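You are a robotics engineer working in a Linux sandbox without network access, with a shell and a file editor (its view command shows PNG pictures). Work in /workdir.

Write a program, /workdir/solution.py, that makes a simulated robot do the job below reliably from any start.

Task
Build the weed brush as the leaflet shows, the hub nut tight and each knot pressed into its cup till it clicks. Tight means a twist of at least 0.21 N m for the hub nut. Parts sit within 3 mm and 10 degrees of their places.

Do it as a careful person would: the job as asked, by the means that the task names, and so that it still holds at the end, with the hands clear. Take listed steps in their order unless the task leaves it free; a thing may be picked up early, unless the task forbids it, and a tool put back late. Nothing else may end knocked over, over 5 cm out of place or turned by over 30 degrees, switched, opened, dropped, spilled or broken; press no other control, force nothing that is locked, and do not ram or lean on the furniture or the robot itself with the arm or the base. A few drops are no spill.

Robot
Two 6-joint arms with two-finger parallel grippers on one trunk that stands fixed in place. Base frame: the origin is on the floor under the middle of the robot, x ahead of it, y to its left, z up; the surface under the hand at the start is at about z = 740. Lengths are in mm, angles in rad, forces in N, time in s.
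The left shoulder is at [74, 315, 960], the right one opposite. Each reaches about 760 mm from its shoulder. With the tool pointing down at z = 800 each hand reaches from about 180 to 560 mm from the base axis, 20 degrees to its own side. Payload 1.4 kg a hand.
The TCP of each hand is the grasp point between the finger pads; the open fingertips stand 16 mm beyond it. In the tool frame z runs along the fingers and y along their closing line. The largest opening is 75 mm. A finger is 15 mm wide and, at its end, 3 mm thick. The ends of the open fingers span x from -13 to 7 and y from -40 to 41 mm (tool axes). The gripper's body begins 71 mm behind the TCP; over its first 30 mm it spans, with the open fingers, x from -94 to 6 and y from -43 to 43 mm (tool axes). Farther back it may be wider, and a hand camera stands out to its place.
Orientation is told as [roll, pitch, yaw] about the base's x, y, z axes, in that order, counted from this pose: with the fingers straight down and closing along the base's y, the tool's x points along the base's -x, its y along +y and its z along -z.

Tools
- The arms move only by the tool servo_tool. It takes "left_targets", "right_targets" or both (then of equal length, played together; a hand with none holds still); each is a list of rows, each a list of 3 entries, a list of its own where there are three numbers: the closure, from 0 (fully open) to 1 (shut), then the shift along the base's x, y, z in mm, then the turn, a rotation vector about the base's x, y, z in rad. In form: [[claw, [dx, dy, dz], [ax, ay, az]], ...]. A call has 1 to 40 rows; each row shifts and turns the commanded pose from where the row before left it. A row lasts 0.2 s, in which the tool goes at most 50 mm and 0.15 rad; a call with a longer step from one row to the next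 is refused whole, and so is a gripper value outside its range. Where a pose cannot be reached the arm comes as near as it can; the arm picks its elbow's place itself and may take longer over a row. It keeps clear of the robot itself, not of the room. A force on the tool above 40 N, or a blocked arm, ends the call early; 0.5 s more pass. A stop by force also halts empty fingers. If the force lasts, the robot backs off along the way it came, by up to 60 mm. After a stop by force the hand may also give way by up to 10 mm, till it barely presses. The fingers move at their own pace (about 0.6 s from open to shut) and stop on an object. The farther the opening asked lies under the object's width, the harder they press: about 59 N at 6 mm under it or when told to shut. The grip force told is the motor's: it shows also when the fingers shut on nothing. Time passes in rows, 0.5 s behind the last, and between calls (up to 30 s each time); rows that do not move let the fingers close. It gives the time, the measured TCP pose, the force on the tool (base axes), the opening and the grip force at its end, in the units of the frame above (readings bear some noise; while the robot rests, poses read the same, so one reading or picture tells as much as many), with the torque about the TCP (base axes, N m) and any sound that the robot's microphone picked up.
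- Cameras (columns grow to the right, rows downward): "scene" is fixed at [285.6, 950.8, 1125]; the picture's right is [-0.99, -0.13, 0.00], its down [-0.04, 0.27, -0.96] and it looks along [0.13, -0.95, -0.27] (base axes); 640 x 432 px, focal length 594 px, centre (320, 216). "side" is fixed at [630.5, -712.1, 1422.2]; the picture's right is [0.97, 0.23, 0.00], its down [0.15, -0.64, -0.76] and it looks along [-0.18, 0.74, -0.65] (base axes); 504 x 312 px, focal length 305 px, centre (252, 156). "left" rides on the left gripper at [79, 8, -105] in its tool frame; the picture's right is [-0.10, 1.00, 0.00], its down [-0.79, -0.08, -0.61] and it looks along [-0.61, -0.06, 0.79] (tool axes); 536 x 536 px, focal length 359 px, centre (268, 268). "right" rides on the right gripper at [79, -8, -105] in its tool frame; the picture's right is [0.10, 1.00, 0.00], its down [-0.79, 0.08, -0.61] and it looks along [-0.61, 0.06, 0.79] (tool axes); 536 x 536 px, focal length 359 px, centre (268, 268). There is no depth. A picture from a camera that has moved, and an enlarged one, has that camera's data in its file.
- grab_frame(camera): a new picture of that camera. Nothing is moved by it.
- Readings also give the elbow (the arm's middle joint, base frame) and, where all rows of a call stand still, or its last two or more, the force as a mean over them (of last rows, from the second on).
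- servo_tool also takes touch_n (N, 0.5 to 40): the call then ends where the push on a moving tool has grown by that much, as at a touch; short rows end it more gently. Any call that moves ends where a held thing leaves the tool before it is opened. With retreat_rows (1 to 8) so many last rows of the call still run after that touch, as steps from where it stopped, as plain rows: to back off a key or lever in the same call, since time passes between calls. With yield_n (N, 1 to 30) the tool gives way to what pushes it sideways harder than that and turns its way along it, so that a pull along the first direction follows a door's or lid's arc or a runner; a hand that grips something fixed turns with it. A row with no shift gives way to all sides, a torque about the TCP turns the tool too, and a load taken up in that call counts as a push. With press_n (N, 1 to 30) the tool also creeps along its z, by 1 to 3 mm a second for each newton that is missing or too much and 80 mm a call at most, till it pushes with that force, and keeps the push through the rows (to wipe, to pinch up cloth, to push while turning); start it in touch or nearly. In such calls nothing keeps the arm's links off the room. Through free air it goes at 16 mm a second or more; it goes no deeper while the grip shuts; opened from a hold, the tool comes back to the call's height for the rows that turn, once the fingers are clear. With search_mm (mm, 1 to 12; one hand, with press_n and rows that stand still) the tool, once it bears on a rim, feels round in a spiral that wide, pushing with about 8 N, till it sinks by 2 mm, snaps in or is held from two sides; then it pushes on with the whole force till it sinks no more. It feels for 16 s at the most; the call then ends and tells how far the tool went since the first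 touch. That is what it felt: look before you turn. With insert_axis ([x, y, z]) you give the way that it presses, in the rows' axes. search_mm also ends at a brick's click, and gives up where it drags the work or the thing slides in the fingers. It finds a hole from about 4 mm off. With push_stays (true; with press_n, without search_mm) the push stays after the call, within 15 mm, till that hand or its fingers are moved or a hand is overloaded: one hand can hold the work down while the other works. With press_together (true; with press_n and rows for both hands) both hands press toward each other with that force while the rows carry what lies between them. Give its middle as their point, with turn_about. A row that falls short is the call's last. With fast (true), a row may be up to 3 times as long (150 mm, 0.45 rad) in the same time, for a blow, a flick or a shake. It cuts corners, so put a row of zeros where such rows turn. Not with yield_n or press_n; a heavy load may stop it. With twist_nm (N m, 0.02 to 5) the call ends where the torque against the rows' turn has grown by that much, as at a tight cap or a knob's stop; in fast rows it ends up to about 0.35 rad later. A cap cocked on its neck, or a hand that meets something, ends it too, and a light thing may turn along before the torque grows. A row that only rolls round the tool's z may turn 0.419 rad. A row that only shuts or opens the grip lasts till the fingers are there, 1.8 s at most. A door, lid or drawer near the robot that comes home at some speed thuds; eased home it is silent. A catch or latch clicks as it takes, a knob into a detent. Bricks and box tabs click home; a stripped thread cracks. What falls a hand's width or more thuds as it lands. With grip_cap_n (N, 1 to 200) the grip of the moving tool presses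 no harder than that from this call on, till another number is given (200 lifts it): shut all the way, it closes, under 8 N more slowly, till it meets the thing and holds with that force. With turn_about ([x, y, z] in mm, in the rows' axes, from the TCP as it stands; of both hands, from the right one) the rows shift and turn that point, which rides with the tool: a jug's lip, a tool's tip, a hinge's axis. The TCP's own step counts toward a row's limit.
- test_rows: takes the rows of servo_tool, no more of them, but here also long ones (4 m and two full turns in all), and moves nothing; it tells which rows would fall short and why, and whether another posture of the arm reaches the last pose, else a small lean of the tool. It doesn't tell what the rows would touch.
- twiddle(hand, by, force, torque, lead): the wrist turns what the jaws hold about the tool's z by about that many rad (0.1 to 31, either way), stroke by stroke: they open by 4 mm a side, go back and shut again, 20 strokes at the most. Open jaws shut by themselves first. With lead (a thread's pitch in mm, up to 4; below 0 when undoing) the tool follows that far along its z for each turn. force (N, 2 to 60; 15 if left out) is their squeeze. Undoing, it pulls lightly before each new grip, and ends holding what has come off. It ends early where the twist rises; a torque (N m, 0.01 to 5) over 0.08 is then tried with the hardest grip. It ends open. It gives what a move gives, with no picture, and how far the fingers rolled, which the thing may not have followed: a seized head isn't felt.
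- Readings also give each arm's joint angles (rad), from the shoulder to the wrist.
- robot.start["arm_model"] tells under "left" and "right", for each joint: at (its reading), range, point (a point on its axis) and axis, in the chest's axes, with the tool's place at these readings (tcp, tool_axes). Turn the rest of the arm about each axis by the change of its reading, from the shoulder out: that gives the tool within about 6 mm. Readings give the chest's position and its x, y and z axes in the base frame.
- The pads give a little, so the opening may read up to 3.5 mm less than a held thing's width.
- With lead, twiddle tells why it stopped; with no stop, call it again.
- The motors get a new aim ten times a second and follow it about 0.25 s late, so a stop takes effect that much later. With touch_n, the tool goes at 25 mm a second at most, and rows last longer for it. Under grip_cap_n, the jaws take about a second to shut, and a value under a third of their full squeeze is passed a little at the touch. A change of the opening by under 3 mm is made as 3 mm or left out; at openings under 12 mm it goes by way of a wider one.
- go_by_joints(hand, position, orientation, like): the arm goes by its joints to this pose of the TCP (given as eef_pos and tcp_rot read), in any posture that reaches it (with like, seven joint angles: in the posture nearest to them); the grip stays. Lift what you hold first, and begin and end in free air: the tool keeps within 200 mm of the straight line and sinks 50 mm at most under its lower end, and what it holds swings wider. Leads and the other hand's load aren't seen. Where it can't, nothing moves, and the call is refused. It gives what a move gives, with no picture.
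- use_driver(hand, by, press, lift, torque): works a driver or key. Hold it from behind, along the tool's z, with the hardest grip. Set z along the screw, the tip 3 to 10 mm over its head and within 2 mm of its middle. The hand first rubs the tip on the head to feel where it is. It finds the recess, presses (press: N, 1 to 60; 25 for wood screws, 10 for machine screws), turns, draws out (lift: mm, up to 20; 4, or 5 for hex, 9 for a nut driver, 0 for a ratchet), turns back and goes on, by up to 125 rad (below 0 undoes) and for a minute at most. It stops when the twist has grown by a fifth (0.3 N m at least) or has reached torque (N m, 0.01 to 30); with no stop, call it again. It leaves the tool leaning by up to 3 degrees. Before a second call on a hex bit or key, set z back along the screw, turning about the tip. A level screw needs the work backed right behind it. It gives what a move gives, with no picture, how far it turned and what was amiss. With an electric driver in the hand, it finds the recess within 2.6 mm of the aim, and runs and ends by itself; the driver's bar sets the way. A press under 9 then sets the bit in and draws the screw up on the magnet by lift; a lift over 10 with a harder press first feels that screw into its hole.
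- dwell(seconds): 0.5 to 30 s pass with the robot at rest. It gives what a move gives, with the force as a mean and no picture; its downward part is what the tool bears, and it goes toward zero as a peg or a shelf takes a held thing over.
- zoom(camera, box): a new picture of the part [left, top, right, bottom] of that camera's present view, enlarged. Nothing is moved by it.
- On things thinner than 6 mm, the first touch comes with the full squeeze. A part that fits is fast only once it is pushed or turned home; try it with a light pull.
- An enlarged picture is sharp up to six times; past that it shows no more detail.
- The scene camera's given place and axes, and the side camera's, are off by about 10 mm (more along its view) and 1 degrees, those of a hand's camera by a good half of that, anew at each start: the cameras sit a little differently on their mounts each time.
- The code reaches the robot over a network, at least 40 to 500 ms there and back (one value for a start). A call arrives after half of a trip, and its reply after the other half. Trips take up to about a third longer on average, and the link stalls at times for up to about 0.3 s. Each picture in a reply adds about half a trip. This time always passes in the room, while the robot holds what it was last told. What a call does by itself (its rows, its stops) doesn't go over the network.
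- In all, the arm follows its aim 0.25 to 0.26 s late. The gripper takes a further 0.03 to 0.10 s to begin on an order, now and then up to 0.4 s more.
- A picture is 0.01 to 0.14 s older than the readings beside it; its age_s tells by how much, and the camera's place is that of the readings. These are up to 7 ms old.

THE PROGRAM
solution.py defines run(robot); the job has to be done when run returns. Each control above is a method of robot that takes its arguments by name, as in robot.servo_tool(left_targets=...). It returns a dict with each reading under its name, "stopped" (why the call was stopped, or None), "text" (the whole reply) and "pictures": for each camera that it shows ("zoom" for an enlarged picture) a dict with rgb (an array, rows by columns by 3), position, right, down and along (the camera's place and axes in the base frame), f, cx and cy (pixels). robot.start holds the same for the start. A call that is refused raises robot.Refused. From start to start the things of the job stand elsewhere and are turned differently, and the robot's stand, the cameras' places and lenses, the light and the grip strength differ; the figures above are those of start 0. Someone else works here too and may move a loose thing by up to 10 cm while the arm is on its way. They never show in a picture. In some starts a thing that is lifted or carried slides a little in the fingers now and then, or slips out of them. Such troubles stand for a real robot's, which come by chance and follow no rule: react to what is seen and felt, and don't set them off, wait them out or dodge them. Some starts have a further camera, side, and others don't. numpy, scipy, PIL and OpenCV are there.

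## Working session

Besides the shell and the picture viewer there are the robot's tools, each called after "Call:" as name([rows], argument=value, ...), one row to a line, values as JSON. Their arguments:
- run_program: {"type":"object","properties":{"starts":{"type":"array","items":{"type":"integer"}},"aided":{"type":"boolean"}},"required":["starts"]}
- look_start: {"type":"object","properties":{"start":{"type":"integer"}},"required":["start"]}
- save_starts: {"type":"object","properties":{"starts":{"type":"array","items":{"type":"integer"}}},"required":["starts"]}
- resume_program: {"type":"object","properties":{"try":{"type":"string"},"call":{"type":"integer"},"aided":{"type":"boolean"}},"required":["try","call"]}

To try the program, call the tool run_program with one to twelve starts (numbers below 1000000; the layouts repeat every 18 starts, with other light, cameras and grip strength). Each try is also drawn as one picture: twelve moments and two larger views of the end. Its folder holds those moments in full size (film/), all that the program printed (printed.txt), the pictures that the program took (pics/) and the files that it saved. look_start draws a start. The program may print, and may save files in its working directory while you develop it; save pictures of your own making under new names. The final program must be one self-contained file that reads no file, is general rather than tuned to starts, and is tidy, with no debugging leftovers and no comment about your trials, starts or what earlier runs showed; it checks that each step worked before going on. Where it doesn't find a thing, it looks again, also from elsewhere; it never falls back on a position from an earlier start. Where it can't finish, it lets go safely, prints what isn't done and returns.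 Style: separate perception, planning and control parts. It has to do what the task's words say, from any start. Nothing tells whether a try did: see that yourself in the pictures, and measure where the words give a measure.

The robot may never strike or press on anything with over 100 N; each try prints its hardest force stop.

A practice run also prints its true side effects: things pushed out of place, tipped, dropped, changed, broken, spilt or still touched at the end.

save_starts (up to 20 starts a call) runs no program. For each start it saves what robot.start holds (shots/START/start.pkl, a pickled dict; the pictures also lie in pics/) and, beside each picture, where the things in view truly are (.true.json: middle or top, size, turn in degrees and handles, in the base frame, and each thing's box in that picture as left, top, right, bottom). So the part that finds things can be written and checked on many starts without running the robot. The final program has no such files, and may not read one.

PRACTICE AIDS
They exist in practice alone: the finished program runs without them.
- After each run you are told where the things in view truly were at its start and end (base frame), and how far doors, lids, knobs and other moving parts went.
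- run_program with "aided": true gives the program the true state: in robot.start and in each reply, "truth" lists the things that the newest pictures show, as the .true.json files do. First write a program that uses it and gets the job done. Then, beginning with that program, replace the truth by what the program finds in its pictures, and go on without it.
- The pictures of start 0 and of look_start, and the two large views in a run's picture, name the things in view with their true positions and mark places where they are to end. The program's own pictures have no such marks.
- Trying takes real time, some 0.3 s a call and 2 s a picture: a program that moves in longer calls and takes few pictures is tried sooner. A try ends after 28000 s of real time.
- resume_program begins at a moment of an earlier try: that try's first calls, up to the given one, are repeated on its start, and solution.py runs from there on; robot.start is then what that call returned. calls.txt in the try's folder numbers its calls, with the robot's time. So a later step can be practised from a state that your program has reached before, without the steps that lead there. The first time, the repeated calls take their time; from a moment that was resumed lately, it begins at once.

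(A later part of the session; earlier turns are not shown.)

```bash
cd /workdir; cat src/40_plan.py src/45_grips.py
```

```text
# ======================================================================================
# Planning: where to look from, how to grip, and what is in the way
# ======================================================================================

def rest_pose(model):
    """Where a hand waits, clear of the work and of the other hand."""
    heading = SIDE[model.hand] * 25 * DEG
    place = model.linkage.base + [240 * np.cos(heading), 240 * np.sin(heading), 20]
    return pose(leaning(heading), place)


def aimed_pose(model, target, distance, lean=0.0, roll=0.0, tip=0.0, sight=(-0.28, 0.0, 0.96)):
    """A tool pose that has a target at a distance from the camera, along a line of sight (tool axes)."""
    place = target
    for _ in range(6):
        rotation = leaning(model.heading_to(place), lean, roll, tip)
        tool = pose(rotation, target - rotation @ (distance * unit(sight) + model.mount[:3, 3]))
        place = tool[:3, 3] - rotation @ model.linkage.hand
    return tool


def calibration_poses(model, middle):
    """Varied views of the disc, the far ones first."""
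    side = SIDE[model.hand]
    wishes = [(400, 12, 0, 0), (340, 15, 50, -12), (310, 20, 95, -20), (320, 25, 40, 15),
              (300, 32, 0, 0), (300, 25, -45, -12), (320, 20, -95, 15), (250, 15, -15, 0)]
    poses = []
    for distance, lean, roll, tip in wishes:
        for extra in range(0, 30, 3):
            tool = aimed_pose(model, middle, distance, (lean + extra) * DEG, side * roll * DEG, side * tip * DEG)
            tool[2, 3] = max(tool[2, 3], BOARD_Z + 130)
            if model.slack(tool) > 8 * DEG:
                poses.append(tool)
                break
    return poses


def viewing_pose(model, target, distance, roll=0.0):
    """The steepest view of a target that the arm reaches, or None."""
    for lean in range(-15, 55, 3):
        tool = aimed_pose(model, target, distance, lean * DEG, roll)
        if model.slack(tool) > 6 * DEG:
            return tool
    return None


def survey_spots(hand, board, offset=(0, 0)):
    """Overlapping spots on a hand's half of the board, in the order of one sweep."""
    rows = [(-175, (350, 215, 70)), (-50, (100, 240, 380)), (75, (350, 215, 75))]
    return [carry(board, [x + offset[0], SIDE[hand] * (y + offset[1]), -CUP_TOP]) for x, columns in rows for y in columns]


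def side_glance(bench, model, tool, point, balls):
    """A tool pose that sees a point from another side than a given one does, or None."""
    for step in (22, -22, 14, -14):
        for axis in (0, 1):
            aside = nudged(backed(tool, 25), np.r_[step * DEG * tool[:3, axis], 0, 0, 0], point)
            if model.slack(aside) > 4 * DEG and min(room(bench, limb_balls(model, aside, balls))) > 15:
                return aside
    return None


# ---- the hand as a solid -------------------------------------------------------------

def finger_points():
    """Points on a finger's two faces, with y counted from its pad."""
    levels, back, inner, outer = [-70, -48, -14, 16], [-94, -56, -28, -5], [2, 2, 0.7, 0], [24, 23, 8.5, 3]
    points = []
    for z in (16, 11, 5, -2, -10, -19, -28, -38, -48, -59):
        start = np.interp(z, levels, back)
        for x in np.linspace(start, 6, int(np.clip(2.6 - start / 11, 3, 6))):
            points += [[x, np.interp(z, levels, face), z] for face in (inner, outer)]
    return np.array(points)


FINGER_POINTS = finger_points()
TIP_CORNERS = np.array(list(itertools.product((-5.0, 6.0), (0.0, 3.0), [FINGER_TIP])))
# Balls (x, y, z, radius) that fill the gripper's body, its motor and the camera's bar.
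BODY_BALLS = np.array([[x, y, -86, 20] for x in np.linspace(-81, -7, 4) for y in (-30, 0, 30)]
                      + [[-44, 0, z, 35] for z in (-115, -140)] + [[x, 0, -123, 12] for x in (0, 20, 40, 60)])


def paired(points, opening):
    """Points of one finger, on both fingers at an opening."""
    points = points + [0, opening / 2, 0]
    return np.r_[points, points * [1, -1, 1]]


def hand_balls(model, opening):
    """The hand in its tool frame, as balls."""
    fingers = paired(FINGER_POINTS, opening)
    camera = carry(model.told_mount, list(itertools.product((-6, 6), (-6, 6), (-14, -26))))
    return np.r_[np.c_[fingers, np.zeros(len(fingers))], BODY_BALLS, np.c_[camera, np.full(8, 10.0)]]


def part_balls(part):
    points = part.surface()
    return np.c_[points, np.zeros(len(points))]


def placed(tools, balls):
    """Balls given in the tool frame, at tool poses."""
    centres = balls[:, :3] @ np.swapaxes(tools[..., :3, :3], -1, -2) + tools[..., None, :3, 3]
    return np.concatenate([centres, np.broadcast_to(balls[:, 3:], centres.shape[:-1] + (1,))], -1)


def arm_balls(model, tools):
    """The forearm and the wrist at tool poses, as balls."""
    elbow, wrist, flange = model.linkage.joints_at(model.linkage.solve(tools))
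    centres = np.stack([elbow + share * (wrist - elbow) for share in (0.25, 0.5, 0.75, 1)] + [flange], -2)
    return np.concatenate([centres, np.full(centres.shape[:-1] + (1,), 50.0)], -1)


def limb_balls(model, tools, balls):
    return np.concatenate([placed(tools, balls), arm_balls(model, tools)], -2)


def gap_between(first, second):
    """The least distance between two sets of balls."""
    return (cdist(first[:, :3], second[:, :3]) - first[:, 3:] - second[:, 3]).min()


def room(bench, balls, but=(), floor=True):
    """For sets of balls: the least distance to what is fixed, and to loose parts; both up to 25 mm."""
    centres, radii = balls[..., :3], balls[..., 3]
    fixed, loose = np.full((2,) + radii.shape, 25.0)
    low = centres[..., 2] - radii < BOARD_Z + 100
    if low.any():
        points, spare = centres[low], radii[low]
        standing = [part for part in bench.parts if part.fitted]
        fixed[low] = np.minimum(bench.support(points) if floor else bench.fixture(points),
                                bench.others(points, [part for part in standing if part not in but], 75)) - spare
        loose[low] = bench.others(points, [part for part in bench.parts if part not in [*but, *standing]], 75) - spare
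    some = np.s_[..., ::3, :]
    around = np.minimum((bench.surroundings(centres[some]) - radii[..., ::3]).min(-1),
                        (bench.surroundings(centres[..., -32:, :]) - radii[..., -32:]).min(-1))
    return np.minimum(np.minimum(fixed.min(-1), around - 4), 25), np.minimum(loose.min(-1), 25)


def backed(tools, distance):
    """Tool poses drawn back along the fingers."""
    return shifted(tools, -distance * tools[..., :3, 2])


# ---- grips ---------------------------------------------------------------------------

@dataclass(frozen=True)
class Seat:
    """A place to hold a part by: its height over the foot, its width, and the spot on the pads that meets it."""
    height: float
    width: float
    pad: tuple


FERRULE = Seat(11.5, 14.0, (-1, 0, 9.5))
HEAD = Seat(52.0, 24.5, (0, 0, 7))
HUB_RIM = Seat(8.5, 44.0, (0, 0, 10))
NUT_HEAD = Seat(15.0, 30.0, (0, 0, 10))
LEANS = np.arange(5, 51, 5) * DEG
SIDE_ON = np.r_[np.arange(-150, -29, 5), np.arange(50, 146, 5)] * DEG
APPROACH = 65.0


@dataclass
class Grip:
    """A way for a hand to take a part. The angle is that between the part's axis and the way back along the fingers."""
    hand: str
    seat: Seat
    angle: float
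    tool: np.ndarray
    opening: float
    cost: float


def grip_poses(part, seat, spins, angles):
    """Tool poses with the pads on a seat, spun about the part's axis and leant from it."""
    rotation = np.column_stack([*across(part.axis), part.axis]) @ leaning(spins, angles)
    return pose(rotation, part.at(seat.height) - rotation @ seat.pad)


def shortfall(value, wanted):
    return np.maximum(wanted - value, 0)


def posture_cost(model, tools):
    """How awkward tool poses are for an arm; infinite out of reach."""
    angles = model.rough_angles(tools)
    slack = model.linkage.slack(angles) / DEG
    cost = 0.02 * shortfall(slack, 10) ** 2 + (angles[..., 4] / (45 * DEG)) ** 2 + 0.4 * (angles[..., 5] / (90 * DEG)) ** 2
    return np.where(slack > 1.5, cost + (shortfall(angles[..., 2], 60 * DEG) / (18 * DEG)) ** 2, np.inf)


def crowding_cost(fixed, loose):
    """How tight a place is; infinite where the hand would hit something."""
    cost = 0.25 * shortfall(fixed, 5) ** 2 + 0.12 * shortfall(loose, 5) ** 2
    return np.where((fixed > 0.3) & (loose > -4), cost, np.inf)


def lifted_clear(bench, tools, seat, opening):
    """How far tool poses must rise for the fingertips to clear the ground, shut, and nearly to clear it, open."""
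    gaps = [bench.ground(placed(tools, np.c_[paired(TIP_CORNERS, width), np.zeros(8)])[..., :3]).min(-1) - wanted
            for width, wanted in ((seat.width, 0.8), (opening, -1.2))]
    return shortfall(np.minimum(*gaps), 0)


def bite(tools, part, seat):
    """How far the fingertips reach past a part's axis."""
    across_part = unit(np.cross(tools[:, :3, 1], part.axis))
    across_part *= np.sign((across_part * tools[:, :3, 2]).sum(1, keepdims=True))
    corners = placed(tools, np.c_[TIP_CORNERS, np.zeros(4)])[..., :3] - part.at(seat.height)
    return np.einsum("tcx,tx->tc", corners, across_part).max(1)


# Ways to straddle a part: the gaps to its two sides, and how much higher than usual.
STRADDLES = [(6, 6, 0), (4, 4, 0), (5, 5, 2.5), (2, 5, 0), (5, 2, 0), (2.5, 2.5, 0), (5, 5, 4.5), (2, 5, 2.5), (5, 2, 2.5),
             (0, 5, 0), (5, 0, 0), (0, 5, 2.5), (5, 0, 2.5)]


def ways_to_pick(bench, model, part, seat, angles, extra=None):
    """A hand's grips on a resting part, the best first. extra gives further costs for tool poses and their angles."""
    spins, angles = (grid.ravel() for grid in np.meshgrid(np.arange(0, 360, 5) * DEG, angles))
    tools = grip_poses(part, seat, spins, angles)
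    cost = posture_cost(model, tools) + np.where(tools[:, 2, 2] < -0.4, 2.5 * tools[:, 2, 1] ** 2, np.inf)
    keep = np.isfinite(cost)
    tools, angles, cost = tools[keep], angles[keep], cost[keep]
    if extra and len(tools):
        cost = cost + extra(tools, angles)
    keep = np.argsort(cost)[:min(np.isfinite(cost).sum(), 400)]
    tools, angles, cost = tools[keep], angles[keep], cost[keep]
    lying = abs(part.axis[2]) < 0.7
    grips = []
    for first, second, higher in STRADDLES:
        opening = seat.width + first + second
        tried = shifted(tools, (first - second) / 2 * tools[:, :3, 1])
        rise = lifted_clear(bench, tried, seat, opening) + higher
        tried = shifted(tried, rise[:, None] * UP)
        depth = bite(tried, part, seat) if lying else 7 - rise
        base = cost + 0.12 * (6 - min(first, second)) ** 2 + np.where(depth > 2, 0.35 * shortfall(depth, 6) ** 2, np.inf)
        keep = np.flatnonzero(base < min([grip.cost for grip in grips], default=np.inf))
        balls = hand_balls(model, opening)
        rough = base[keep] + crowding_cost(*room(bench, placed(tried[keep], balls), [part], floor=False))
        for index in keep[np.argsort(rough)[:min(np.isfinite(rough).sum(), 8)]]:
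            total = base[index] + approach_cost(bench, model, part, tried[index], balls)
            if np.isfinite(total):
                grips.append(Grip(model.hand, seat, angles[index], tried[index], opening, float(total)))
    return sorted(grips, key=lambda grip: grip.cost)


def renewed_grip(bench, model, part, grip):
    """The best grip near a planned one on a part that has been seen anew, or None."""
    def straying(tools, _):
        turned = turn_between(tools, grip.tool) / DEG
        return np.where(turned < 30, (turned / 12) ** 2, np.inf)

    return next(iter(ways_to_pick(bench, model, part, grip.seat, [grip.angle], straying)), None)


def approach_cost(bench, model, part, tool, balls):
    """How tight the hand's way to a grip is; infinite if it is barred."""
    way = np.array([backed(tool, distance) for distance in (0, 4, 9, 18, 30, 45, APPROACH)] + [shifted(tool, 16 * UP)])
    limb = limb_balls(model, way, balls)
    fixed, loose = room(bench, limb, [part], floor=False)
    body = room(bench, limb[0, 2 * len(FINGER_POINTS):], [part])[0]
    return crowding_cost(min(fixed.min(), body), loose.min()) if np.isfinite(posture_cost(model, way).max()) else np.inf


def placing_costs(bench, model, tools, width, rise):
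    """The cost of setting a part down at tool poses, from so far above, and of letting go."""
    cost = posture_cost(model, tools) + 0.5 * posture_cost(model, shifted(tools, rise * UP))
    keep = np.isfinite(cost)
    if keep.any():
        way = np.stack([tools[keep], backed(tools[keep], 25)])
        fixed, loose = room(bench, placed(way, hand_balls(model, width + 10)))
        cost[keep] += crowding_cost(fixed.min(0), loose.min(0) - 2)
    return cost


def lean_costs(bench, model, goal, seat):
    """For each of the leans, the cost of setting a part down at its goal with that grip."""
    spins, angles = np.meshgrid(np.arange(0, 360, 5) * DEG, LEANS)
    costs = placing_costs(bench, model, grip_poses(goal, seat, spins, angles), seat.width, 25)
    return costs.min(1) + ((LEANS - 15 * DEG) / (25 * DEG)) ** 2


def aligning(held, goal, spins):
    """Tool poses that bring a part, given in the tool frame, to its goal, spun about the axis."""
    frames = [np.column_stack([first, np.cross(part.axis, first), part.axis]) for part in (goal, held)
              for first in [across(part.axis)[0] if held.corner is None else unit(part.corner)]]
    rotation = frames[0] @ about(2, spins) @ frames[1].T
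    return pose(rotation, goal.foot - rotation @ held.foot)


def fitting_spins(held):
    return np.arange(0, 360, 3 if held.corner is None else 60) * DEG


def best_placing(bench, model, held, goal, width, rise, near=None):
    """The best tool pose for setting a held part down at its goal, or None. near is a pose to keep to."""
    tools = aligning(held, goal, fitting_spins(held))
    costs = placing_costs(bench, model, tools, width, rise)
    if near is not None:
        costs += (turn_between(tools, near) / (3 * DEG)) ** 2
    return tools[costs.argmin()] if np.isfinite(costs.min()) else None


def between_pads(part, seat):
    """A part's pose in the tool frame after the pads have centred it and turned it into their plane."""
    axis = unit(part.axis * [1, 0, 1])
    corner = None if part.corner is None else unit(part.corner - axis * (part.corner @ axis))
    return replace(part, foot=part.at(seat.height) * [1, 0, 1] - seat.height * axis, axis=axis, corner=corner)


# ---- which knot goes where, by which hands --------------------------------------------

def other_hand(name):
    return HANDS[name == HANDS[0]]


@dataclass
class Errand:
    """A knot's way to a cup: the first grip, then the seats by which the hands take it from each other in turn."""
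    knot: Part
    cup: int
    grip: Grip
    passes: tuple
    leans: np.ndarray    # the costs of the leans for the last hand
    cost: float


def seated_knot(bench, cup):
    return Part("knot", carry(bench.disc, CUPS[cup]) - CUP_DEPTH * UP, UP)


def errands_for(bench, models, knot, cup, leans, picks):
    """The ways to bring one knot to one cup; picks keeps the grips that do not depend on the cup."""
    for name, model in models.items():
        own, other = leans[name], leans[other_hand(name)]
        if knot.axis[2] > 0.5 and np.isfinite(own.min()):
            grips = ways_to_pick(bench, model, knot, HEAD, LEANS, lambda _, angles: own[np.searchsorted(LEANS, angles)])
            if grips:
                yield Errand(knot, cup, grips[0], (), own, grips[0].cost)
                continue
        for seat, passes, last in ((FERRULE, (HEAD,), other), (HEAD, (FERRULE, HEAD), own)):
            if np.isfinite(last.min()):
                if (knot, name, seat) not in picks:
                    picks[knot, name, seat] = ways_to_pick(bench, model, knot, seat, pick_angles(knot, seat))
                for grip in picks[knot, name, seat][:1]:
                    yield Errand(knot, cup, grip, passes, last, grip.cost + last.min() + 2.5 * len(passes) - 1.5)


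def pick_angles(knot, seat):
    return LEANS if seat is HEAD and knot.axis[2] > 0.8 else SIDE_ON


def next_errand(bench, models, knots, cups):
    """The best errand to the hardest of some cups that can be served, or None."""
    leans = {cup: {name: lean_costs(bench, model, seated_knot(bench, cup), HEAD) for name, model in models.items()}
             for cup in cups}
    picks, best = {}, None
    for cup in sorted(cups, key=lambda cup: -sum(min(costs.min(), 12) for costs in leans[cup].values())):
        for knot in knots:
            for errand in errands_for(bench, models, knot, cup, leans[cup], picks):
                errand.cost += 3 * knot.failures
                if best is None or errand.cost < best.cost:
                    best = errand
        if best:
            return best
    return None
```

```bash
cd /workdir; cat src/50_moves.py src/60_control.py
```

```text
# ---- from hand to hand ---------------------------------------------------------------

@dataclass
class Handover:
    giver: np.ndarray    # tool pose
    grip: Grip           # the taker's


def sphere_points(count):
    """Directions spread evenly over a sphere."""
    z = np.linspace(-1, 1, count + 2)[1:-1]
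    return ring(np.arange(count) * 137.508)[0] * np.sqrt(1 - z ** 2)[:, None] + z[:, None] * UP


def meeting_cost(taker, giver_balls, held, tool, opening):
    """How near two hands come, and how much the giver hides the knot; all is given in the giver's tool frame."""
    balls = hand_balls(taker, opening)
    gap = min(gap_between(placed(shifted(backed(tool, taking), giving * UP), balls), giver_balls)
              for taking, giving in ((0, 0), (25, 0), (APPROACH, 0), (0, 20), (0, 50)))
    eye = carry(backed(tool, APPROACH), taker.told_mount[:3, 3])
    sight = eye + np.linspace(0, 0.85, 12)[:, None] * (held.middle - eye)
    hiding = shortfall(gap_between(np.c_[sight, np.zeros(12)], giver_balls), 12)
    return 0.02 * shortfall(gap, 20) ** 2 + 0.02 * hiding ** 2 if gap > 8 else np.inf


def plan_handover(bench, giver, taker, held, width, seat, angles, angle_costs):
    """Where one hand presents a knot and how the other takes it by a seat, or None."""
    count, opening = 24, seat.width + 20
    spins = np.arange(count) * 2 * np.pi / count
    best_few = [index for index in np.argsort(angle_costs)[:4] if np.isfinite(angle_costs[index])]
    giver_balls = hand_balls(giver, width + 12)
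    takings = [(grip_poses(held, seat, spin, angles[index]), angles[index], angle_costs[index])
               for index in best_few for spin in spins]
    costs = np.array([cost + meeting_cost(taker, giver_balls, held, tool, opening) for tool, _, cost in takings])
    chosen = np.argsort(costs)[:min(np.isfinite(costs).sum(), 14)]
    if not len(chosen):
        return None
    turns = np.concatenate([aligning(held, Part("knot", -axis * held.length / 2, axis), spins) for axis in sphere_points(110)])
    places = np.array(list(itertools.product((330, 390, 450, 510), (-70, 0, 70), [BOARD_Z + 135])))
    aside = 4.0 * (bench.level(places) < BOARD_Z) + 0.5 * (np.linalg.norm(places[:, :2] - bench.disc[:2, 3], axis=1) < 130)
    presented = np.concatenate([shifted(turns, place) for place in places])
    own = posture_cost(giver, presented) + np.repeat(aside, len(turns)) + 2 * shortfall(-presented[:, 2, 2], 0.3)
    few = np.argsort(own)[:min(np.isfinite(own).sum(), 2500)]
    taken = presented[few][:, None] @ np.array([takings[index][0] for index in chosen])
    total = own[few, None] + costs[chosen] + posture_cost(taker, taken) + 2 * shortfall(-taken[..., 2, 2], 0.3)
    for row, column in zip(*np.unravel_index(np.argsort(total, None)[:min(np.isfinite(total).sum(), 300)], total.shape)):
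        giving, taking = presented[few[row]], taken[row, column]
        ways = [np.array([tool, backed(tool, APPROACH)]) for tool in (giving, taking)]
        limbs = [limb_balls(model, way, hand_balls(model, opening)) for model, way in zip((giver, taker), ways)]
        if (min(np.min(room(bench, limb)) for limb in limbs) > 12
                and all(model.slack(way).min() > 6 * DEG for model, way in zip((giver, taker), ways))
                and min(gap_between(arm_balls(giver, giving), limbs[1][0]),
                        gap_between(arm_balls(taker, taking), limbs[0][0])) > 10):
            return Handover(giving, Grip(taker.hand, seat, takings[chosen[column]][1], taking, opening, total[row, column]))
    return None


# ---- through the air -----------------------------------------------------------------

def curve(corners, count):
    """A Bezier curve of joint angles."""
    share = np.linspace(0, 1, count)[:, None]
    points = [np.tile(corner, (count, 1)) for corner in corners]
    while len(points) > 1:
        points = [(1 - share) * a + share * b for a, b in zip(points, points[1:])]
    return points[0]


def ways_out(model, angles):
    """Joint readings toward which a route may first leave a pose, from the least to the most roundabout."""
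    tool = model.true_tool(angles)
    shoulder, elbow = -np.eye(6)[1] * DEG, np.eye(6)[2] * DEG
    ways = [model.angles_for(aside) if model.slack(aside) > 0 else angles + lift * shoulder
            for aside, lift in ((shifted(tool, 55 * UP), 8), (shifted(tool, 110 * UP), 16), (shifted(backed(tool, 70), 50 * UP), 20))]
    return ways + [angles + 26 * shoulder, angles + 35 * shoulder + 22 * elbow]


def plan_route(bench, model, start, goal, balls, obstacle):
    """Joint readings on a clear way from those at the start to a tool pose, or None. obstacle is the other arm."""
    end, home = model.angles_for(goal), model.angles_for(rest_pose(model))
    outs, ins = ways_out(model, start), ways_out(model, end)
    detours = [[]] + [[outs[first]] * count + middle + [ins[last]] * count for first, last, count, middle in (
        (0, 0, 1, []), (1, 1, 1, []), (1, 1, 2, []), (2, 2, 2, []), (1, 2, 2, []), (2, 1, 2, []), (3, 3, 2, []),
        (1, 1, 3, []), (4, 4, 2, []), (1, 1, 3, [home] * 2), (2, 2, 2, [home] * 3), (4, 4, 2, [home] * 3))]
    best, best_margin = None, -np.inf
    for detour in detours:
        path = curve([start] + detour + [end], 48)
        limbs = limb_balls(model, model.true_tool(path), balls)
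        gaps = np.min([*room(bench, limbs), [gap_between(limb[::2], obstacle) - 10 for limb in limbs]], axis=0)
        gone = np.r_[0, np.cumsum(np.linalg.norm(np.diff(limbs[..., :3], axis=0), axis=2).min(1))]
        wanted = np.minimum(np.minimum(gaps[0] + 0.15 * gone, gaps[-1] + 0.15 * (gone[-1] - gone)) - 2, 16)
        margin = (gaps - wanted).min()
        if margin > best_margin and (gaps > np.minimum(wanted, 6) - 2).all() and model.linkage.slack(path[8:-8]).min() > 0:
            best, best_margin = path, margin
        if best_margin > 0:
            break
    return best


# ---- the hub and the nut ---------------------------------------------------------------

def seated_hub(bench):
    return Part("hub", bench.disc[:3, 3] - HUB_DEPTH * UP, UP, corner=bench.disc[:3, 0])


def nut_at(bench, height):
    """The nut on the spindle, at a height over its seat."""
    return Part("nut", seated_hub(bench).at(15 + height), UP)


def plan_carry(bench, models, part, goal, seat):
    """The best grip by which one hand can take a part and set it down at its goal, or None."""
    grips = []
    for model in models.values():
        if part.corner is None:
            leans = lean_costs(bench, model, goal, seat)

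            def placing(tools, angles):
                return leans[np.searchsorted(LEANS, angles)]
        else:
            def placing(tools, angles):
                goals = np.array([aligning(part.moved(inverse(tool)), goal, fitting_spins(part)) for tool in tools])
                return placing_costs(bench, model, goals, seat.width, 40).min(1) + ((angles - 15 * DEG) / (25 * DEG)) ** 2
        grips += ways_to_pick(bench, model, part, seat, LEANS, placing)[:1]
    return min(grips, key=lambda grip: grip.cost, default=None)


def longest_stroke(bench, model, tools):
    """The longest run of usable poses among some that go once round the nut, clockwise."""
    usable = np.isfinite(placing_costs(bench, model, tools, NUT_HEAD.width + 6, 5)) & (model.slack(tools) > 6 * DEG)
    usable &= abs(model.rough_angles(tools)[:, 4]) < 50 * DEG
    order = np.roll(np.arange(len(tools)), -usable.argmin())
    runs = [list(run) for good, run in itertools.groupby(order, usable.__getitem__) if good]
    return tools[max(runs, key=len, default=[])]


CLOCKWISE = -np.arange(0, 360, 4) * DEG


def plan_strokes(bench, models):
    """The hand that turns the nut farthest in one stroke, and its poses along that stroke at the nut's seat."""
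    strokes = [(name, longest_stroke(bench, model, grip_poses(nut_at(bench, 0), NUT_HEAD, CLOCKWISE, lean)), lean)
               for name, model in models.items() for lean in LEANS[:8]]
    return max(strokes, key=lambda stroke: len(stroke[1]) - 0.3 * stroke[2] / DEG)[:2]


def places_to_lay(bench, part):
    """Resting poses that are free for a part that has to be put down, the roomiest first."""
    spots = level_spots(bench, 30.0)
    spots = spots[(spots[:, 2] >= BOARD_Z) & (np.linalg.norm(spots - bench.disc[:3, 3], axis=1) > DISC_RADIUS + 35)]
    spots = spots[np.ptp(bench.level(spots[:, None] + 36 * ring(np.arange(0, 360, 45))[0]), axis=1) < 1]
    if part.shape == "knot":
        holes = bench.marks[len(CUPS):] - RACK_THICKNESS * UP
        feet = np.r_[holes, np.repeat(spots, 8, axis=0)]
        axes = np.r_[np.tile(UP, (len(holes), 1)), np.tile(ring(np.arange(0, 360, 45))[0], (len(spots), 1))]
        feet = feet - 30 * axes * [1, 1, 0]
    else:
        feet, axes = spots, np.tile(UP, (len(spots), 1))
    places = [replace(part, foot=foot, axis=axis, corner=None) for foot, axis in zip(*settled(bench, part.shape, feet, axes))]
    spare = np.array([bench.others(place.at(np.linspace(0, part.length, 4)), reach=45).min() for place in places])
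    return [places[index] for index in np.argsort(-spare, kind="stable") if spare[index] > 30]

# ======================================================================================
# Control: moving the hands and taking pictures
# ======================================================================================

STILL = [0.0, 0.0, 0.0]
ROW_TIME = 0.2
FRICTION_LAG = np.array([0.07, 0.33, 0.21, 0.15, 0.03, 0.18]) * DEG


class Trouble(Exception):
    """A step that did not work out."""


class Rig:
    """The robot, its latest readings and its two hands."""

    def __init__(self, robot):
        self.robot, self.reply = robot, robot.start
        self.hands = {name: Hand(self, name) for name in HANDS}
        self.clicks = 0

    def servo(self, rows, **options):
        """Plays rows, given by hand name, in as many calls as they need; tells why they were stopped, if they were."""
        length = max(len(part) for part in rows.values())
        for first in range(0, length, 40):
            targets = {name + "_targets": (part + [[part[-1][0], STILL, STILL]] * (length - len(part)))[first:first + 40]
                       for name, part in rows.items()}
            try:
                self.reply = self.robot.servo_tool(**targets, **options)
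            except self.robot.Refused as refusal:
                raise Trouble(f"a move was refused: {refusal}") from refusal
            self.clicks += "snap" in self.reply["text"]
            if self.reply["stopped"]:
                return self.reply["stopped"]
        return None


class Hand:
    """One arm, commanded in true poses, and what it holds."""

    def __init__(self, rig, name):
        self.rig, self.name = rig, name
        self.model = ArmModel(name, rig.reply)
        self.finder = View(rig.reply["pictures"][name], self.model, FULL_OPENING)
        self.closure = 0.0
        self.lag = np.zeros(6)
        self.held = None     # a part, in the tool frame
        self.seat = None
        self.lost = None     # the part that last left the fingers, where it did so

    def reading(self, key):
        return self.rig.reply[f"{self.name}_{key}"]

    @property
    def angles(self):
        return self.model.linkage.solve(told_tool(self.rig.reply, self.name))

    @property
    def tool(self):
        return self.model.true_tool(self.angles)

    @property
    def opening(self):
        return self.reading("grip_width")

    @property
    def part(self):
        """The held part in the base frame."""
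        return self.held.moved(self.tool)

    @property
    def balls(self):
        own = hand_balls(self.model, max(self.opening, FULL_OPENING * (1 - self.closure)))
        return np.r_[part_balls(self.held), own] if self.held else own

    @property
    def limb(self):
        return limb_balls(self.model, self.tool, self.balls)

    def off(self, goal):
        """How far the TCP is from a pose."""
        return np.linalg.norm(goal[:3, 3] - self.tool[:3, 3])

    # ---- moves

    def play(self, rows, **options):
        """Plays rows and checks that nothing went amiss; tells whether a twist stopped them."""
        stopped = self.rig.servo({self.name: rows}, **options)
        if self.held and self.opening < self.seat.width - 10:
            self.lost, self.held = self.part, None
            raise Trouble(f"the {self.lost.name} slipped out of the {self.name} hand")
        if stopped and not ("twist_nm" in options and "torque" in stopped or "search_mm" in options):
            raise Trouble(f"the {self.name} hand was stopped: {stopped}")
        return bool(stopped)

    def still(self, count):
        return [[self.closure, STILL, STILL]] * count

    def led(self, path):
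        """A path with each joint aimed ahead by as much as friction makes it trail."""
        lags = [self.lag]
        for step in np.diff(path, axis=0):
            lags.append(np.clip(lags[-1] + step, -FRICTION_LAG, FRICTION_LAG))
        self.lag = lags[-1]
        return path + lags

    def rows(self, path, speed=1.0):
        """Eased rows along a fine path of joint readings that begins where the arm is."""
        linkage = self.model.linkage
        poses = linkage.forward(path)
        shifts = np.linalg.norm(np.diff(poses[:, :3, 3], axis=0), axis=1)
        effort = np.max([shifts / 42, turn_between(poses[1:], poses[:-1]) / 0.135,
                         np.abs(np.diff(path, axis=0)).max(1) / (9 * DEG)], axis=0)
        effort = np.r_[0, np.cumsum(effort / speed + 1e-6)]
        for count in itertools.count(int(np.ceil(effort[-1]))):
            pace = np.minimum(np.minimum(0.5 * (1 + np.arange(count)), 0.3 * (count - np.arange(count))), 1)
            if pace.sum() >= effort[-1]:
                break
        stops = np.r_[0, np.cumsum(pace)] * effort[-1] / pace.sum()
        poses = linkage.forward(self.led(np.stack([np.interp(stops, effort, joint) for joint in path.T], 1)))
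        return [[self.closure, (b[:3, 3] - a[:3, 3]).tolist(), turn_vector(b[:3, :3] @ a[:3, :3].T).tolist()]
                for a, b in zip(poses, poses[1:])]

    def follow(self, path, speed=1.0, rest=0, **options):
        return self.play(self.rows(path, speed) + self.still(rest), **options)

    def swing_path(self, *goals):
        """Joint readings along straight runs in joint space through true poses."""
        corners = [self.angles] + [self.model.angles_for(goal) for goal in goals]
        return np.concatenate([np.linspace(a, b, 25) for a, b in zip(corners, corners[1:])])

    def swing(self, *goals, **options):
        return self.follow(self.swing_path(*goals), **options)

    def trace(self, tools, **options):
        """Moves along closely spaced true poses that begin about where the tool is."""
        path = self.model.angles_for(tools)
        return self.follow(path + (self.angles - path[0]) * np.linspace(1, 0, len(path))[:, None], **options)

    def line(self, *goals, **options):
        """Moves the TCP along straight lines through true poses."""
        corners = [self.tool, *goals]
        return self.trace(np.concatenate([poses_between(a, b, 25) for a, b in zip(corners, corners[1:])]), **options)

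    def pressing(self, force):
        """The options by which a move pushes truly straight down."""
        ends = self.model.linkage.forward(self.model.angles_for(np.array([self.tool, shifted(self.tool, -3 * UP)])))
        return {"press_n": force, "insert_axis": unit(ends[1, :3, 3] - ends[0, :3, 3]).tolist()}

    def press(self, force, seconds):
        self.play(self.still(round(seconds / ROW_TIME)), **self.pressing(force))

    # ---- the fingers

    def set_opening(self, width):
        """The opening that the next rows ask for."""
        self.closure = float(np.clip(1 - width / FULL_OPENING, 0, 1))

    def grip(self, width):
        self.set_opening(width)
        self.play(self.still(2))

    def take(self, part, seat):
        """Shuts the fingers on a part; tells whether they hold it by that seat."""
        self.grip(0)
        if not -4 < self.opening - seat.width < 1.5:
            return False
        self.held, self.seat = between_pads(part.moved(inverse(self.tool)), seat), seat
        return True

    def release(self, spare=10):
        """Opens the fingers; gives the part where they leave it."""
        part, self.held = self.part, None
        self.grip(self.seat.width + spare)
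        return part

    # ---- the camera

    def look(self):
        picture = self.rig.robot.grab_frame(camera=self.name)["pictures"][self.name]
        return View(picture, self.model, self.opening)

    def look_closely(self, points, margin):
        """An enlarged picture that holds points, with a margin in mm round them."""
        view = self.finder
        view.place(self.tool @ self.model.mount)
        points = np.reshape(points, (-1, 3))
        pixels = view.project(points)
        spare = margin * max(view.scale_at(point) for point in points)
        half = np.clip(np.ptp(pixels, axis=0).max() / 2 + spare, view.size[0] / 12, view.size[0] / 2)
        middle = np.clip((pixels.min(0) + pixels.max(0)) / 2, half, view.size - half)
        box = [int(round(edge)) for edge in np.r_[middle - half, middle + half]]
        return View(self.rig.robot.zoom(camera=self.name, box=box)["pictures"]["zoom"], self.model, self.opening)
```

```bash
cd /workdir; cat src/70_scout.py src/80_job.py dev/devtools.py tmp/dry.py
```

```text
# ======================================================================================
# The job, first half: getting to know the arms and the bench
# ======================================================================================

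class Scout:
    """Moves the hands about the bench and keeps the list of what lies on it."""

    def __init__(self, robot):
        self.rig = Rig(robot)
        self.hands = self.rig.hands
        self.models = {name: hand.model for name, hand in self.hands.items()}
        self.bench = None
        self.surveys = 0

    def partner(self, hand):
        return self.hands[other_hand(hand.name)]

    def move(self, hand, goal, rest=0):
        """Takes a hand to a pose on a way that is clear of the bench and of the other arm."""
        path = plan_route(self.bench, hand.model, hand.angles, goal, hand.balls, self.partner(hand).limb)
        if path is None:
            raise Trouble(f"the {hand.name} hand finds no clear way")
        hand.follow(path, rest=rest)

    def send_home(self, hand):
        home = rest_pose(hand.model)
        if hand.off(home) > 30:
            self.move(hand, home)

    def reach(self, hand, goal, rest=0):
        """Takes a hand to a pose after the other has made room."""
        self.send_home(self.partner(hand))
        self.move(hand, goal, rest)

    # ---- calibration

    def seek_disc(self, hand):
        """Looks along the bench, from high up, until the disc shows."""
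        for x, y in itertools.product((480, 400, 580), (0, 150, -150)):
            spot = np.array([x, y, BOARD_Z])
            poses = [aimed_pose(hand.model, spot, 430, lean * DEG) for lean in range(5, 50, 5)]
            reachable = [tool for tool in poses if hand.model.slack(tool) > 5 * DEG]
            if reachable:
                hand.swing(reachable[0], rest=2)
                view = hand.look()
                found = find_disc(view, spot)
                if found:
                    return view, found[0]
        raise Trouble("the disc is not to be seen")

    def prepare(self):
        """Learns from the disc, the racks and the fingers where the hands truly are, then finds the parts."""
        self.rig.servo({name: hand.rows(hand.swing_path(rest_pose(hand.model))) for name, hand in self.hands.items()})
        views, mounts = [], {}
        for name, hand in self.hands.items():
            view, disc = self.seek_disc(hand)
            own = [view]
            for tool in calibration_poses(hand.model, disc[:3, 3]):
                hand.swing(tool, rest=2)
                own.append(hand.look())
            hand.swing(shifted(hand.tool, 50 * UP), rest_pose(hand.model))
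            hand.model.mount = mounts[name] = fit_mount(own)
            views += own
        views = [view for view in views if place_by_disc(view, disc)]
        for name in HANDS:
            if sum(view.model.hand == name for view in views) < 4:
                raise Trouble(f"the {name} camera does not show the disc well enough")
        board = face_board(views[::2], disc)
        sightings = list(filter(None, (sight_board(view, board) for view in views)))
        board = calibrate(self.models, mounts, sightings, board)
        views = self.sweep(board)
        for view in views:
            align_with_racks(view, board)
            sightings += filter(None, [sight_board(view, board, reach=5)])
        self.bench = Bench(calibrate(self.models, mounts, sightings, board))
        for view in views:
            view.place()
        review(self.bench, views, level_spots(self.bench, 3.0))

    # ---- looking for parts

    def sweep(self, board):
        """Overlapping pictures of the whole board, each time from other places."""
        offset, distance, roll = [((0, 0), 280, 0), ((35, 45), 265, 35), ((-25, -40), 265, -35)][self.surveys % 3]
        self.surveys += 1
        views = []
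        for name, hand in self.hands.items():
            for spot in survey_spots(name, board, offset):
                tool = viewing_pose(hand.model, spot, distance, roll * DEG)
                if tool is not None:
                    hand.swing(tool, rest=3)
                    views.append(hand.look_closely(spot, 125))
            hand.swing(rest_pose(hand.model))
        return views

    def survey(self):
        for hand in self.hands.values():
            hand.set_opening(FULL_OPENING)
            self.send_home(hand)
        review(self.bench, self.sweep(self.bench.board), level_spots(self.bench, 3.0))

    def look_about(self, point):
        """Brings the list up to date round a point where a part went missing."""
        hand = self.hands["left" if point[1] > 0 else "right"]
        hand.set_opening(FULL_OPENING)
        views = []
        for shift, roll in (([30, 45], 30), ([30, -45], -30), ([-55, 0], 0)):
            spot = np.r_[point[:2] + shift, BOARD_Z]
            tool = viewing_pose(hand.model, spot, 280, roll * DEG)
            if tool is not None:
                self.reach(hand, tool, rest=3)
                views.append(hand.look_closely(spot, 125))
        review(self.bench, views, spots_near(self.bench, point, 135))

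    def loose(self, shape, colour=""):
        """The listed parts of a kind that are yet to be fitted; knots of unknown colour come in where others lack."""
        parts = [part for part in self.bench.listed(shape) if not part.fitted]
        return [part for part in parts if part.colour == colour] or [part for part in parts if not part.colour]

    def find(self, shape, colour=""):
        """The loose parts of a kind; looks anew if none is listed."""
        if not self.loose(shape, colour):
            self.survey()
        if not self.loose(shape, colour):
            raise Trouble(f"no loose {colour} {shape} is to be seen")
        return self.loose(shape, colour)


# ======================================================================================
# The job, second half: the steps of the leaflet
# ======================================================================================

class Job(Scout):
    def __init__(self, robot):
        super().__init__(robot)
        self.free_cups = list(range(len(CUPS)))
        self.missed = None       # where a part went missing

    # ---- picking up and handing over

    def inspect(self, hand, part, grip):
        """Goes before a grip and looks at the part from close by; gives the grip as it must now be."""
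        start = backed(grip.tool, APPROACH)
        hand.set_opening(grip.seat.width + 22)
        stands = [start]
        if part.shape != "knot" or part.failures:
            stands.insert(0, side_glance(self.bench, hand.model, start, part.middle, hand.balls))
        views, listed = [], replace(part)
        for stand in (stand for stand in stands if stand is not None):
            self.reach(hand, stand, rest=4)
            views.append(hand.look_closely(part.middle, 70))
        review(self.bench, views, spots_near(self.bench, listed.middle, 45))
        if part not in self.bench.parts:
            self.missed = listed.middle
            raise Trouble(f"the {listed.name} is no longer where it was")
        if part.colour != listed.colour:
            raise Trouble(f"a closer look shows a {part.name}")
        grip = renewed_grip(self.bench, hand.model, part, grip)
        if grip is None:
            raise Trouble(f"the {part.name} cannot be taken as planned")
        return grip

    def close_in(self, hand, part, grip):
        """Slides the fingers round a part and shuts them; backs away if they do not get it."""
        hand.set_opening(grip.opening)
        hand.line(backed(grip.tool, 45), backed(grip.tool, 28), speed=0.5)
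        hand.line(backed(grip.tool, 18), speed=0.25)
        hand.line(grip.tool, speed=0.25)
        if hand.off(grip.tool) > 2:
            hand.line(grip.tool)
        if hand.off(grip.tool) > 3.5 or not hand.take(part, grip.seat):
            hand.grip(grip.opening)
            hand.line(backed(grip.tool, APPROACH), speed=0.6)
            return False
        return True

    def pick(self, part, grip):
        """Takes a part from the bench; gives the hand that holds it."""
        hand = self.hands[grip.hand]
        grip = self.inspect(hand, part, grip)
        if not self.close_in(hand, part, grip):
            part.failures += 1
            raise Trouble(f"the {hand.name} hand did not get hold of the {part.name}")
        self.bench.parts.remove(part)
        hand.line(shifted(hand.tool, 17 * UP), speed=0.4)
        return hand

    def sight_held(self, holder, viewer, points=(), margin=25):
        """Corrects a held part's pose by a picture from one of the hands, and gives that picture."""
        guess = holder.part
        view = viewer.look_closely([guess.foot, guess.at(guess.length), *points], margin)
        cue = Cues(view, guess.middle)
        if viewer is not holder:
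            cue = cue.behind(gripper_bodies(holder.tool, holder.opening, 2))
        fit, clearness = seen_in_hand(guess, holder.seat.height, cue, (1.5, 3 * DEG))
        if clearness > 0.3:
            holder.held = fit.moved(inverse(holder.tool))
        return view

    def hand_over(self, giver, seat, leans):
        """The other hand takes a held knot by a seat; leans are the costs of its leans for a grip by the head."""
        taker = self.partner(giver)
        angles, costs = (LEANS, leans) if seat is HEAD else (SIDE_ON[::6], abs(np.cos(SIDE_ON[::6])))
        plan = plan_handover(self.bench, giver.model, taker.model, giver.held, giver.opening, seat, angles, costs)
        if plan is None:
            raise Trouble("the hands find no way to meet")
        self.reach(giver, plan.giver)
        taker.set_opening(plan.grip.opening)
        self.move(taker, backed(plan.grip.tool, APPROACH), rest=4)
        for _ in range(2):
            self.sight_held(giver, taker)
            tools = grip_poses(giver.part, seat, np.arange(360) * DEG, plan.grip.angle)
            if self.close_in(taker, giver.part, replace(plan.grip, tool=tools[turn_between(tools, plan.grip.tool).argmin()])):
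                giver.release(12)
                giver.line(backed(giver.tool, APPROACH))
                return taker
        raise Trouble(f"the {taker.name} hand did not get hold of the {giver.held.name}")

    # ---- setting down

    def placing(self, hand, goal, hover, near=None):
        tool = best_placing(self.bench, hand.model, hand.held, goal, hand.opening, hover, near)
        if tool is None:
            raise Trouble(f"the {hand.name} hand cannot bring the {hand.held.name} to its place")
        return tool

    def aim(self, hand, goal):
        """Looks at the held part and the disc in one picture; gives the goal as that shows it."""
        view = self.sight_held(hand, hand, [goal.at(CUP_DEPTH)], 30 if goal.shape == "knot" else 65)
        error = disc_error(view, self.bench, [hand.part])
        return goal if error is None else goal.moved(error)

    def height_over(self, hand, goal):
        return hand.part.foot[2] - goal.foot[2]

    def enter(self, hand, goal, entry, hover, tool=None):
        """Lowers the held part into its place, which it enters at a height over its goal."""
        tool = self.placing(hand, goal, hover) if tool is None else tool
        self.reach(hand, shifted(tool, hover * UP), rest=4)
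        for _ in range(6):
            seen = self.aim(hand, goal)
            tool = self.placing(hand, seen, hover, hand.tool)
            if turn_between(tool, hand.tool) > 6 * DEG:
                self.move(hand, shifted(tool, hover * UP), rest=4)
                continue
            hand.line(shifted(tool, (hover - 8) * UP), speed=0.3)
            hand.line(shifted(tool, (hover - 14) * UP), speed=0.2)
            hand.press(3, 1.6)
            if self.height_over(hand, seen) < entry - 3.5:
                return seen
            hand.play(hand.still(5), search_mm=5, **hand.pressing(8))
            if self.height_over(hand, seen) < entry - 3.5:
                return seen
            hand.line(shifted(tool, hover * UP), speed=0.5, rest=3)
        raise Trouble(f"the {hand.held.name} does not go into its place")

    def let_go(self, hand, fitted=None):
        """Takes the push off, opens the fingers and backs away; fitted is the pose in which the part stays for good."""
        for _ in range(3):
            hand.press(1, 1.6)
            if hand.reading("wrist_force")[2] < 4:
                break
        part = hand.release()
        self.bench.parts.append(part if fitted is None else replace(part, foot=fitted.foot, axis=fitted.axis, fitted=True))
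        hand.line(backed(hand.tool, 28), speed=0.5)

    # ---- the steps

    def fit_hub(self):
        hub, goal = self.find("hub")[0], seated_hub(self.bench)
        hand = self.pick(hub, self.plan_carry(hub, goal, HUB_RIM))
        seen = self.enter(hand, goal, HUB_DEPTH, 47)
        hand.press(6, 1.6)
        self.let_go(hand, goal)

    def plan_carry(self, part, goal, seat):
        grip = plan_carry(self.bench, self.models, part, goal, seat)
        if grip is None:
            raise Trouble(f"no hand can bring the {part.name} to its place")
        return grip

    def fit_knot(self, colour):
        cups = [cup for cup in self.free_cups if CUP_COLOURS[cup] == colour]
        errand = next_errand(self.bench, self.models, self.find("knot", colour), cups)
        if errand is None:
            raise Trouble(f"no hand can bring a {colour} knot to a cup")
        hand = self.pick(errand.knot, errand.grip)
        for seat in errand.passes:
            hand = self.hand_over(hand, seat, errand.leans)
        goal = seated_knot(self.bench, errand.cup)
        seen = self.enter(hand, goal, CUP_DEPTH, 29)
        clicks = self.rig.clicks
        for force in (18, 24, 30):
            hand.press(force, 2.0)
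            if self.rig.clicks > clicks:
                break
        else:
            raise Trouble(f"the {colour} knot does not click")
        self.free_cups.remove(errand.cup)
        self.let_go(hand, goal)
import sys,pickle,time,os,glob,traceback
os.environ.setdefault('OMP_NUM_THREADS','1'); os.environ.setdefault('OPENBLAS_NUM_THREADS','1')
sys.path.insert(0,'/workdir'); sys.path.insert(0,'/workdir/dev')
import numpy as np, cv2
import lib
from lib import *
np.set_printoptions(precision=2,suppress=True,linewidth=220,legacy='1.25')
class Recorder:
    "wraps the robot; logs calls compactly to out.txt"
    def __init__(s,robot,n=0): s.r=robot; s.start=robot.start; s.Refused=robot.Refused; s.n=n; s.truth=None; s.t=0
    def __getattr__(s,name):
        def f(**k):
            s.n+=1; r=getattr(s.r,name)(**k)
            if r.get('truth'): s.truth=r['truth']['things'] if isinstance(r['truth'],dict) else r['truth']
            with open('calls.pkl','ab') as o: pickle.dump((s.n,name,k,{a:b for a,b in r.items() if a not in('pictures','text','arm_model')}),o)
            if name in('zoom','grab_frame'): print(f"    #{s.n} {name} {k['camera']}")
            elif 'time_s' in r:
                s.t=r['time_s']; hs=[h for h in HANDS if h+'_targets' in k or k.get('hand')==h]
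                extra=[l for l in r['text'].split('\n') if l and l!=r['stopped'] and not l.startswith(('left_','right_','chest','time_s','left joints','right joints'))]
                o={a:b for a,b in k.items() if not a.endswith('targets') and a!='insert_axis'}
                print(f"    #{s.n} t={r['time_s']}",name if name!='servo_tool' else '',*[f"{h[0]}[{len(k.get(h+'_targets',[]))}] p={r[h+'_eef_pos']} F={r[h+'_wrist_force']} Mz={r[h+'_moment'][2]} w={r[h+'_grip_width']}" for h in hs],o or '',r['stopped'] or '',extra or '',flush=True)
            return r
        return f
def begin(robot,n=0):
    sys.stdout=open('out.txt','w',buffering=1); return Recorder(robot,n)
def save_job(job):
    R=job.rig.robot; job.rig.robot=None
    pickle.dump(job,open(f'job_{R.n}.pkl','wb')); job.rig.robot=R; print(f'SAVED job_{R.n} t={R.t} cpu={time.process_time():.0f}')
def load_job(robot,path):
    job=pickle.load(open('/workdir/runs/'+path+'.pkl','rb')); R=begin(robot,int(path.split('_')[-1])); job.rig.robot=R
    if 'left_eef_pos' in robot.start: job.rig.reply=robot.start
    return job,R
def job_from_survey(robot,s):
    S=pickle.load(open(glob.glob(f'/workdir/runs/0[12][90]_start{s}/state.pkl')[0],'rb')); R=begin(robot,77); R.start=S['start']; job=Job(R); job.rig.reply=robot.start
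    job.models=S['models']
    for n,h in job.hands.items(): h.model=h.finder.model=job.models[n]
    job.bench=Bench(S['disc']); job.surveys=1; review(job.bench,S['views'],level_spots(job.bench,3.0)); return job,R
OFF=np.array([.8,0,.4])
def versus(R,p):
    "a part against the truth of the newest picture"
    L=[t for t in R.truth or [] if t['name'].endswith(p.shape)]
    txt=f"{p.name} {p.middle} ax={p.axis} tilt={np.degrees(np.arccos(np.clip(p.axis[2],-1,1))):.1f}"
    if p.corner is not None: txt+=f" corner={np.degrees(np.arctan2(p.corner[1],p.corner[0]))%60:.1f}"
    if L:
        t=min(L,key=lambda t:np.linalg.norm(t['centre']-p.middle)); e=p.middle-OFF-t['centre']
        if np.linalg.norm(e)<25: txt+=f" | ERR {e.round(1)} tilt={t.get('tilt')} yaw={t.get('yaw')} {t['name']}"
    return txt
def instrument(R):
    def wrap(cls,name,after=None,before=None):
        f=getattr(cls,name)
        def g(*a,**k):
            if before: before(*a,**k)
            r=f(*a,**k)
            if after: after(r,*a,**k)
            return r
        setattr(cls,name,g)
    wrap(Job,'inspect',before=lambda j,h,p,g:print('PICK',h.name,p.name,p.middle,p.axis,'seat',g.seat.height,'angle',round(g.angle/DEG),'open',g.opening,'cost',round(g.cost,1)),
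         after=lambda r,j,h,p,g:print('  seen',versus(R,p),'q',round(p.clearness,2),'open',r.opening,'cost',round(r.cost,1)))
    wrap(Hand,'take',after=lambda r,h,p,s:print('  take',r,h.opening,'part in tool',p.moved(inverse(h.tool)).at(s.height),p.moved(inverse(h.tool)).axis))
    wrap(lib,'seen_in_hand',after=lambda r,g,*a:print('  inhand q',round(r[1],2),'dfoot',r[0].foot-g.foot,'dtop',r[0].at(g.length)-g.at(g.length),versus(R,r[0])))
    wrap(lib,'disc_error',after=lambda r,v,b,*a:print('  disc',None if r is None else (carry(r,v.tool[:3,3]*[1,1,0]+[0,0,771])-v.tool[:3,3]*[1,1,0]-[0,0,771],np.degrees(turn_vector(r[:3,:3])))))
    wrap(Job,'height_over',after=lambda r,j,h,g:print('  height',round(r,1),'foot off',(h.part.foot-g.foot)[:2],'axis',h.part.axis))
    wrap(Job,'enter',before=lambda j,h,g,*a,**k:print('ENTER',h.name,g.foot,'lean',round(np.degrees(np.arccos(-h.held.axis[2])))))
    wrap(Job,'hand_over',before=lambda j,h,s,l:print('PASS from',h.name,'to seat',s.height))
    wrap(Hand,'line',after=lambda r,h,*g,**k:print('      off',(h.tool[:3,3]-g[-1][:3,3]).round(1),round(turn_between(h.tool,g[-1])/DEG,1),'elbow',round(h.angles[2]/DEG)))
def scene_zoom(robot,p,half,pic,cam='scene'):
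    C=told_camera(pic); x=(np.array(p)-C[:3,3])@C[:3,:3]; u=x[:2]/x[2]*pic['f']+[pic['cx'],pic['cy']]; s=half*pic['f']/x[2]
    H,W=pic['rgb'].shape[:2]; u=np.clip(u,[s*1.48,s],[W-s*1.48,H-s])
    return robot.zoom(camera=cam,box=[int(u[0]-s*1.48),int(u[1]-s),int(u[0]+s*1.48),int(u[1]+s)])
def load_pic(path):
    import json; from PIL import Image
    j=json.load(open(path[:-4]+'.json')); j['rgb']=np.array(Image.open(path).convert('RGB')); return j
def rectify(v,c,half,step): return sample(v.rgb,v.project(level_grid(c,half,step)))[::-1]
def calls_of(run):
    out=[]
    with open(f'/workdir/runs/{run}/calls.pkl','rb') as f:
        try:
            while True: out.append(pickle.load(f))
        except EOFError: return out
"kinematic dry run: perfect robot, no pictures"
import sys; sys.path.insert(0,'/workdir/dev')
from data import *
from scipy.spatial.transform import Rotation
class Fake:
    class Refused(Exception): pass
    def __init__(s,start): s.start=start; s.T={h:told_tool(start,h) for h in HANDS}; s.w={h:75. for h in HANDS}; s.t=0; s.n=0
    def servo_tool(s,**k):
        r={'stopped':None,'text':''}; s.n+=1
        for h in HANDS:
            rows=k.get(h+'_targets')
            if rows:
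                assert len(rows)<=40
                for c,d,a in rows:
                    assert np.linalg.norm(d)<=50 and np.linalg.norm(a)<=0.15,(d,a)
                    s.T[h]=pose(turn(a)@s.T[h][:3,:3],s.T[h][:3,3]+d); s.w[h]=75*(1-c) if c<1 else s.shut(h)
                s.t+=0.2*len(rows)+0.9
                if 'press_n' in k:
                    H=s.job.hands[h]; s.T[h]=shifted(s.T[h],np.array(k['insert_axis'])*max(H.part.foot[2]-s.floor,0)); r['text']='snap'*(k['press_n']>15)
            r[h+'_eef_pos']=s.T[h][:3,3]; r[h+'_tcp_rot']=Rotation.from_matrix(s.T[h][:3,:3]@np.diag([-1,1,-1])).as_euler('xyz'); r[h+'_grip_width']=s.w[h]; r[h+'_wrist_force']=r[h+'_moment']=[0,0,0]
        return r
    def shut(s,h): return s.want[h]
def dry(s):
    S=load(s); models,b=pickle.load(open(f'tmp/bench{s}.pkl','rb')); F=Fake(S['start']); F.want={}; job=Job(F); F.job=job; job.models=models; job.bench=b
    for n,h in job.hands.items(): h.model=models[n]; F.T[n]=h.model.linkage.forward(h.model.angles_for(rest_pose(h.model)))
    job.rig.reply=F.servo_tool(); return job,F
Hand.led=lambda h,p:p
Hand.look_closely=lambda *a:None; lib.review=lambda *a:None; Job.sight_held=lambda *a,**k:None; lib.disc_error=lambda *a:None
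_take=Hand.take
def take(h,p,seat): h.rig.robot.want[h.name]=seat.width-1.3; return _take(h,p,seat)
Hand.take=take
_enter=Job.enter
def enter(j,h,g,*a,**k): j.rig.robot.floor=g.foot[2]; return _enter(j,h,g,*a,**k)
Job.enter=enter
LAST={}
for nm in ('plan_handover','plan_route'):
    def mk(nm,f):
        def g(*a): LAST[nm]=a; return f(*a)
        return g
    setattr(lib,nm,mk(nm,getattr(lib,nm)))
if __name__=='__main__':
  for s in map(int,sys.argv[1:]):
    job,F=dry(s); t=time.process_time(); out=[]
    for k in job.bench.parts:
        if k.shape=='knot' and not k.colour: k.colour='black'
    for name,step in [('hub',job.fit_hub)]+[(c,lambda c=c:job.fit_knot(c)) for c in COLOURS for _ in range(6)]:
        if name in COLOURS and not job.loose('knot',name): continue
        try: step()
        except Trouble as e:
            if os.environ.get('STOP'): pickle.dump((job.bench,job.models,{n:(h.angles,h.held,h.opening,h.balls) for n,h in job.hands.items()},LAST),open('tmp/fail.pkl','wb')); raise
            tb=[f.name for f in traceback.extract_tb(e.__traceback__)]; out.append((name,str(e),tb[2:-1]))
            for n,h in job.hands.items(): h.held=None; h.closure=0; F.w[n]=75; F.T[n]=h.model.linkage.forward(h.model.angles_for(rest_pose(h.model)))
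            job.rig.reply=F.servo_tool()
    print(s,'sim',round(F.t),'calls',F.n,'cpu',round(time.process_time()-t),'left',job.free_cups,out,flush=True)
```

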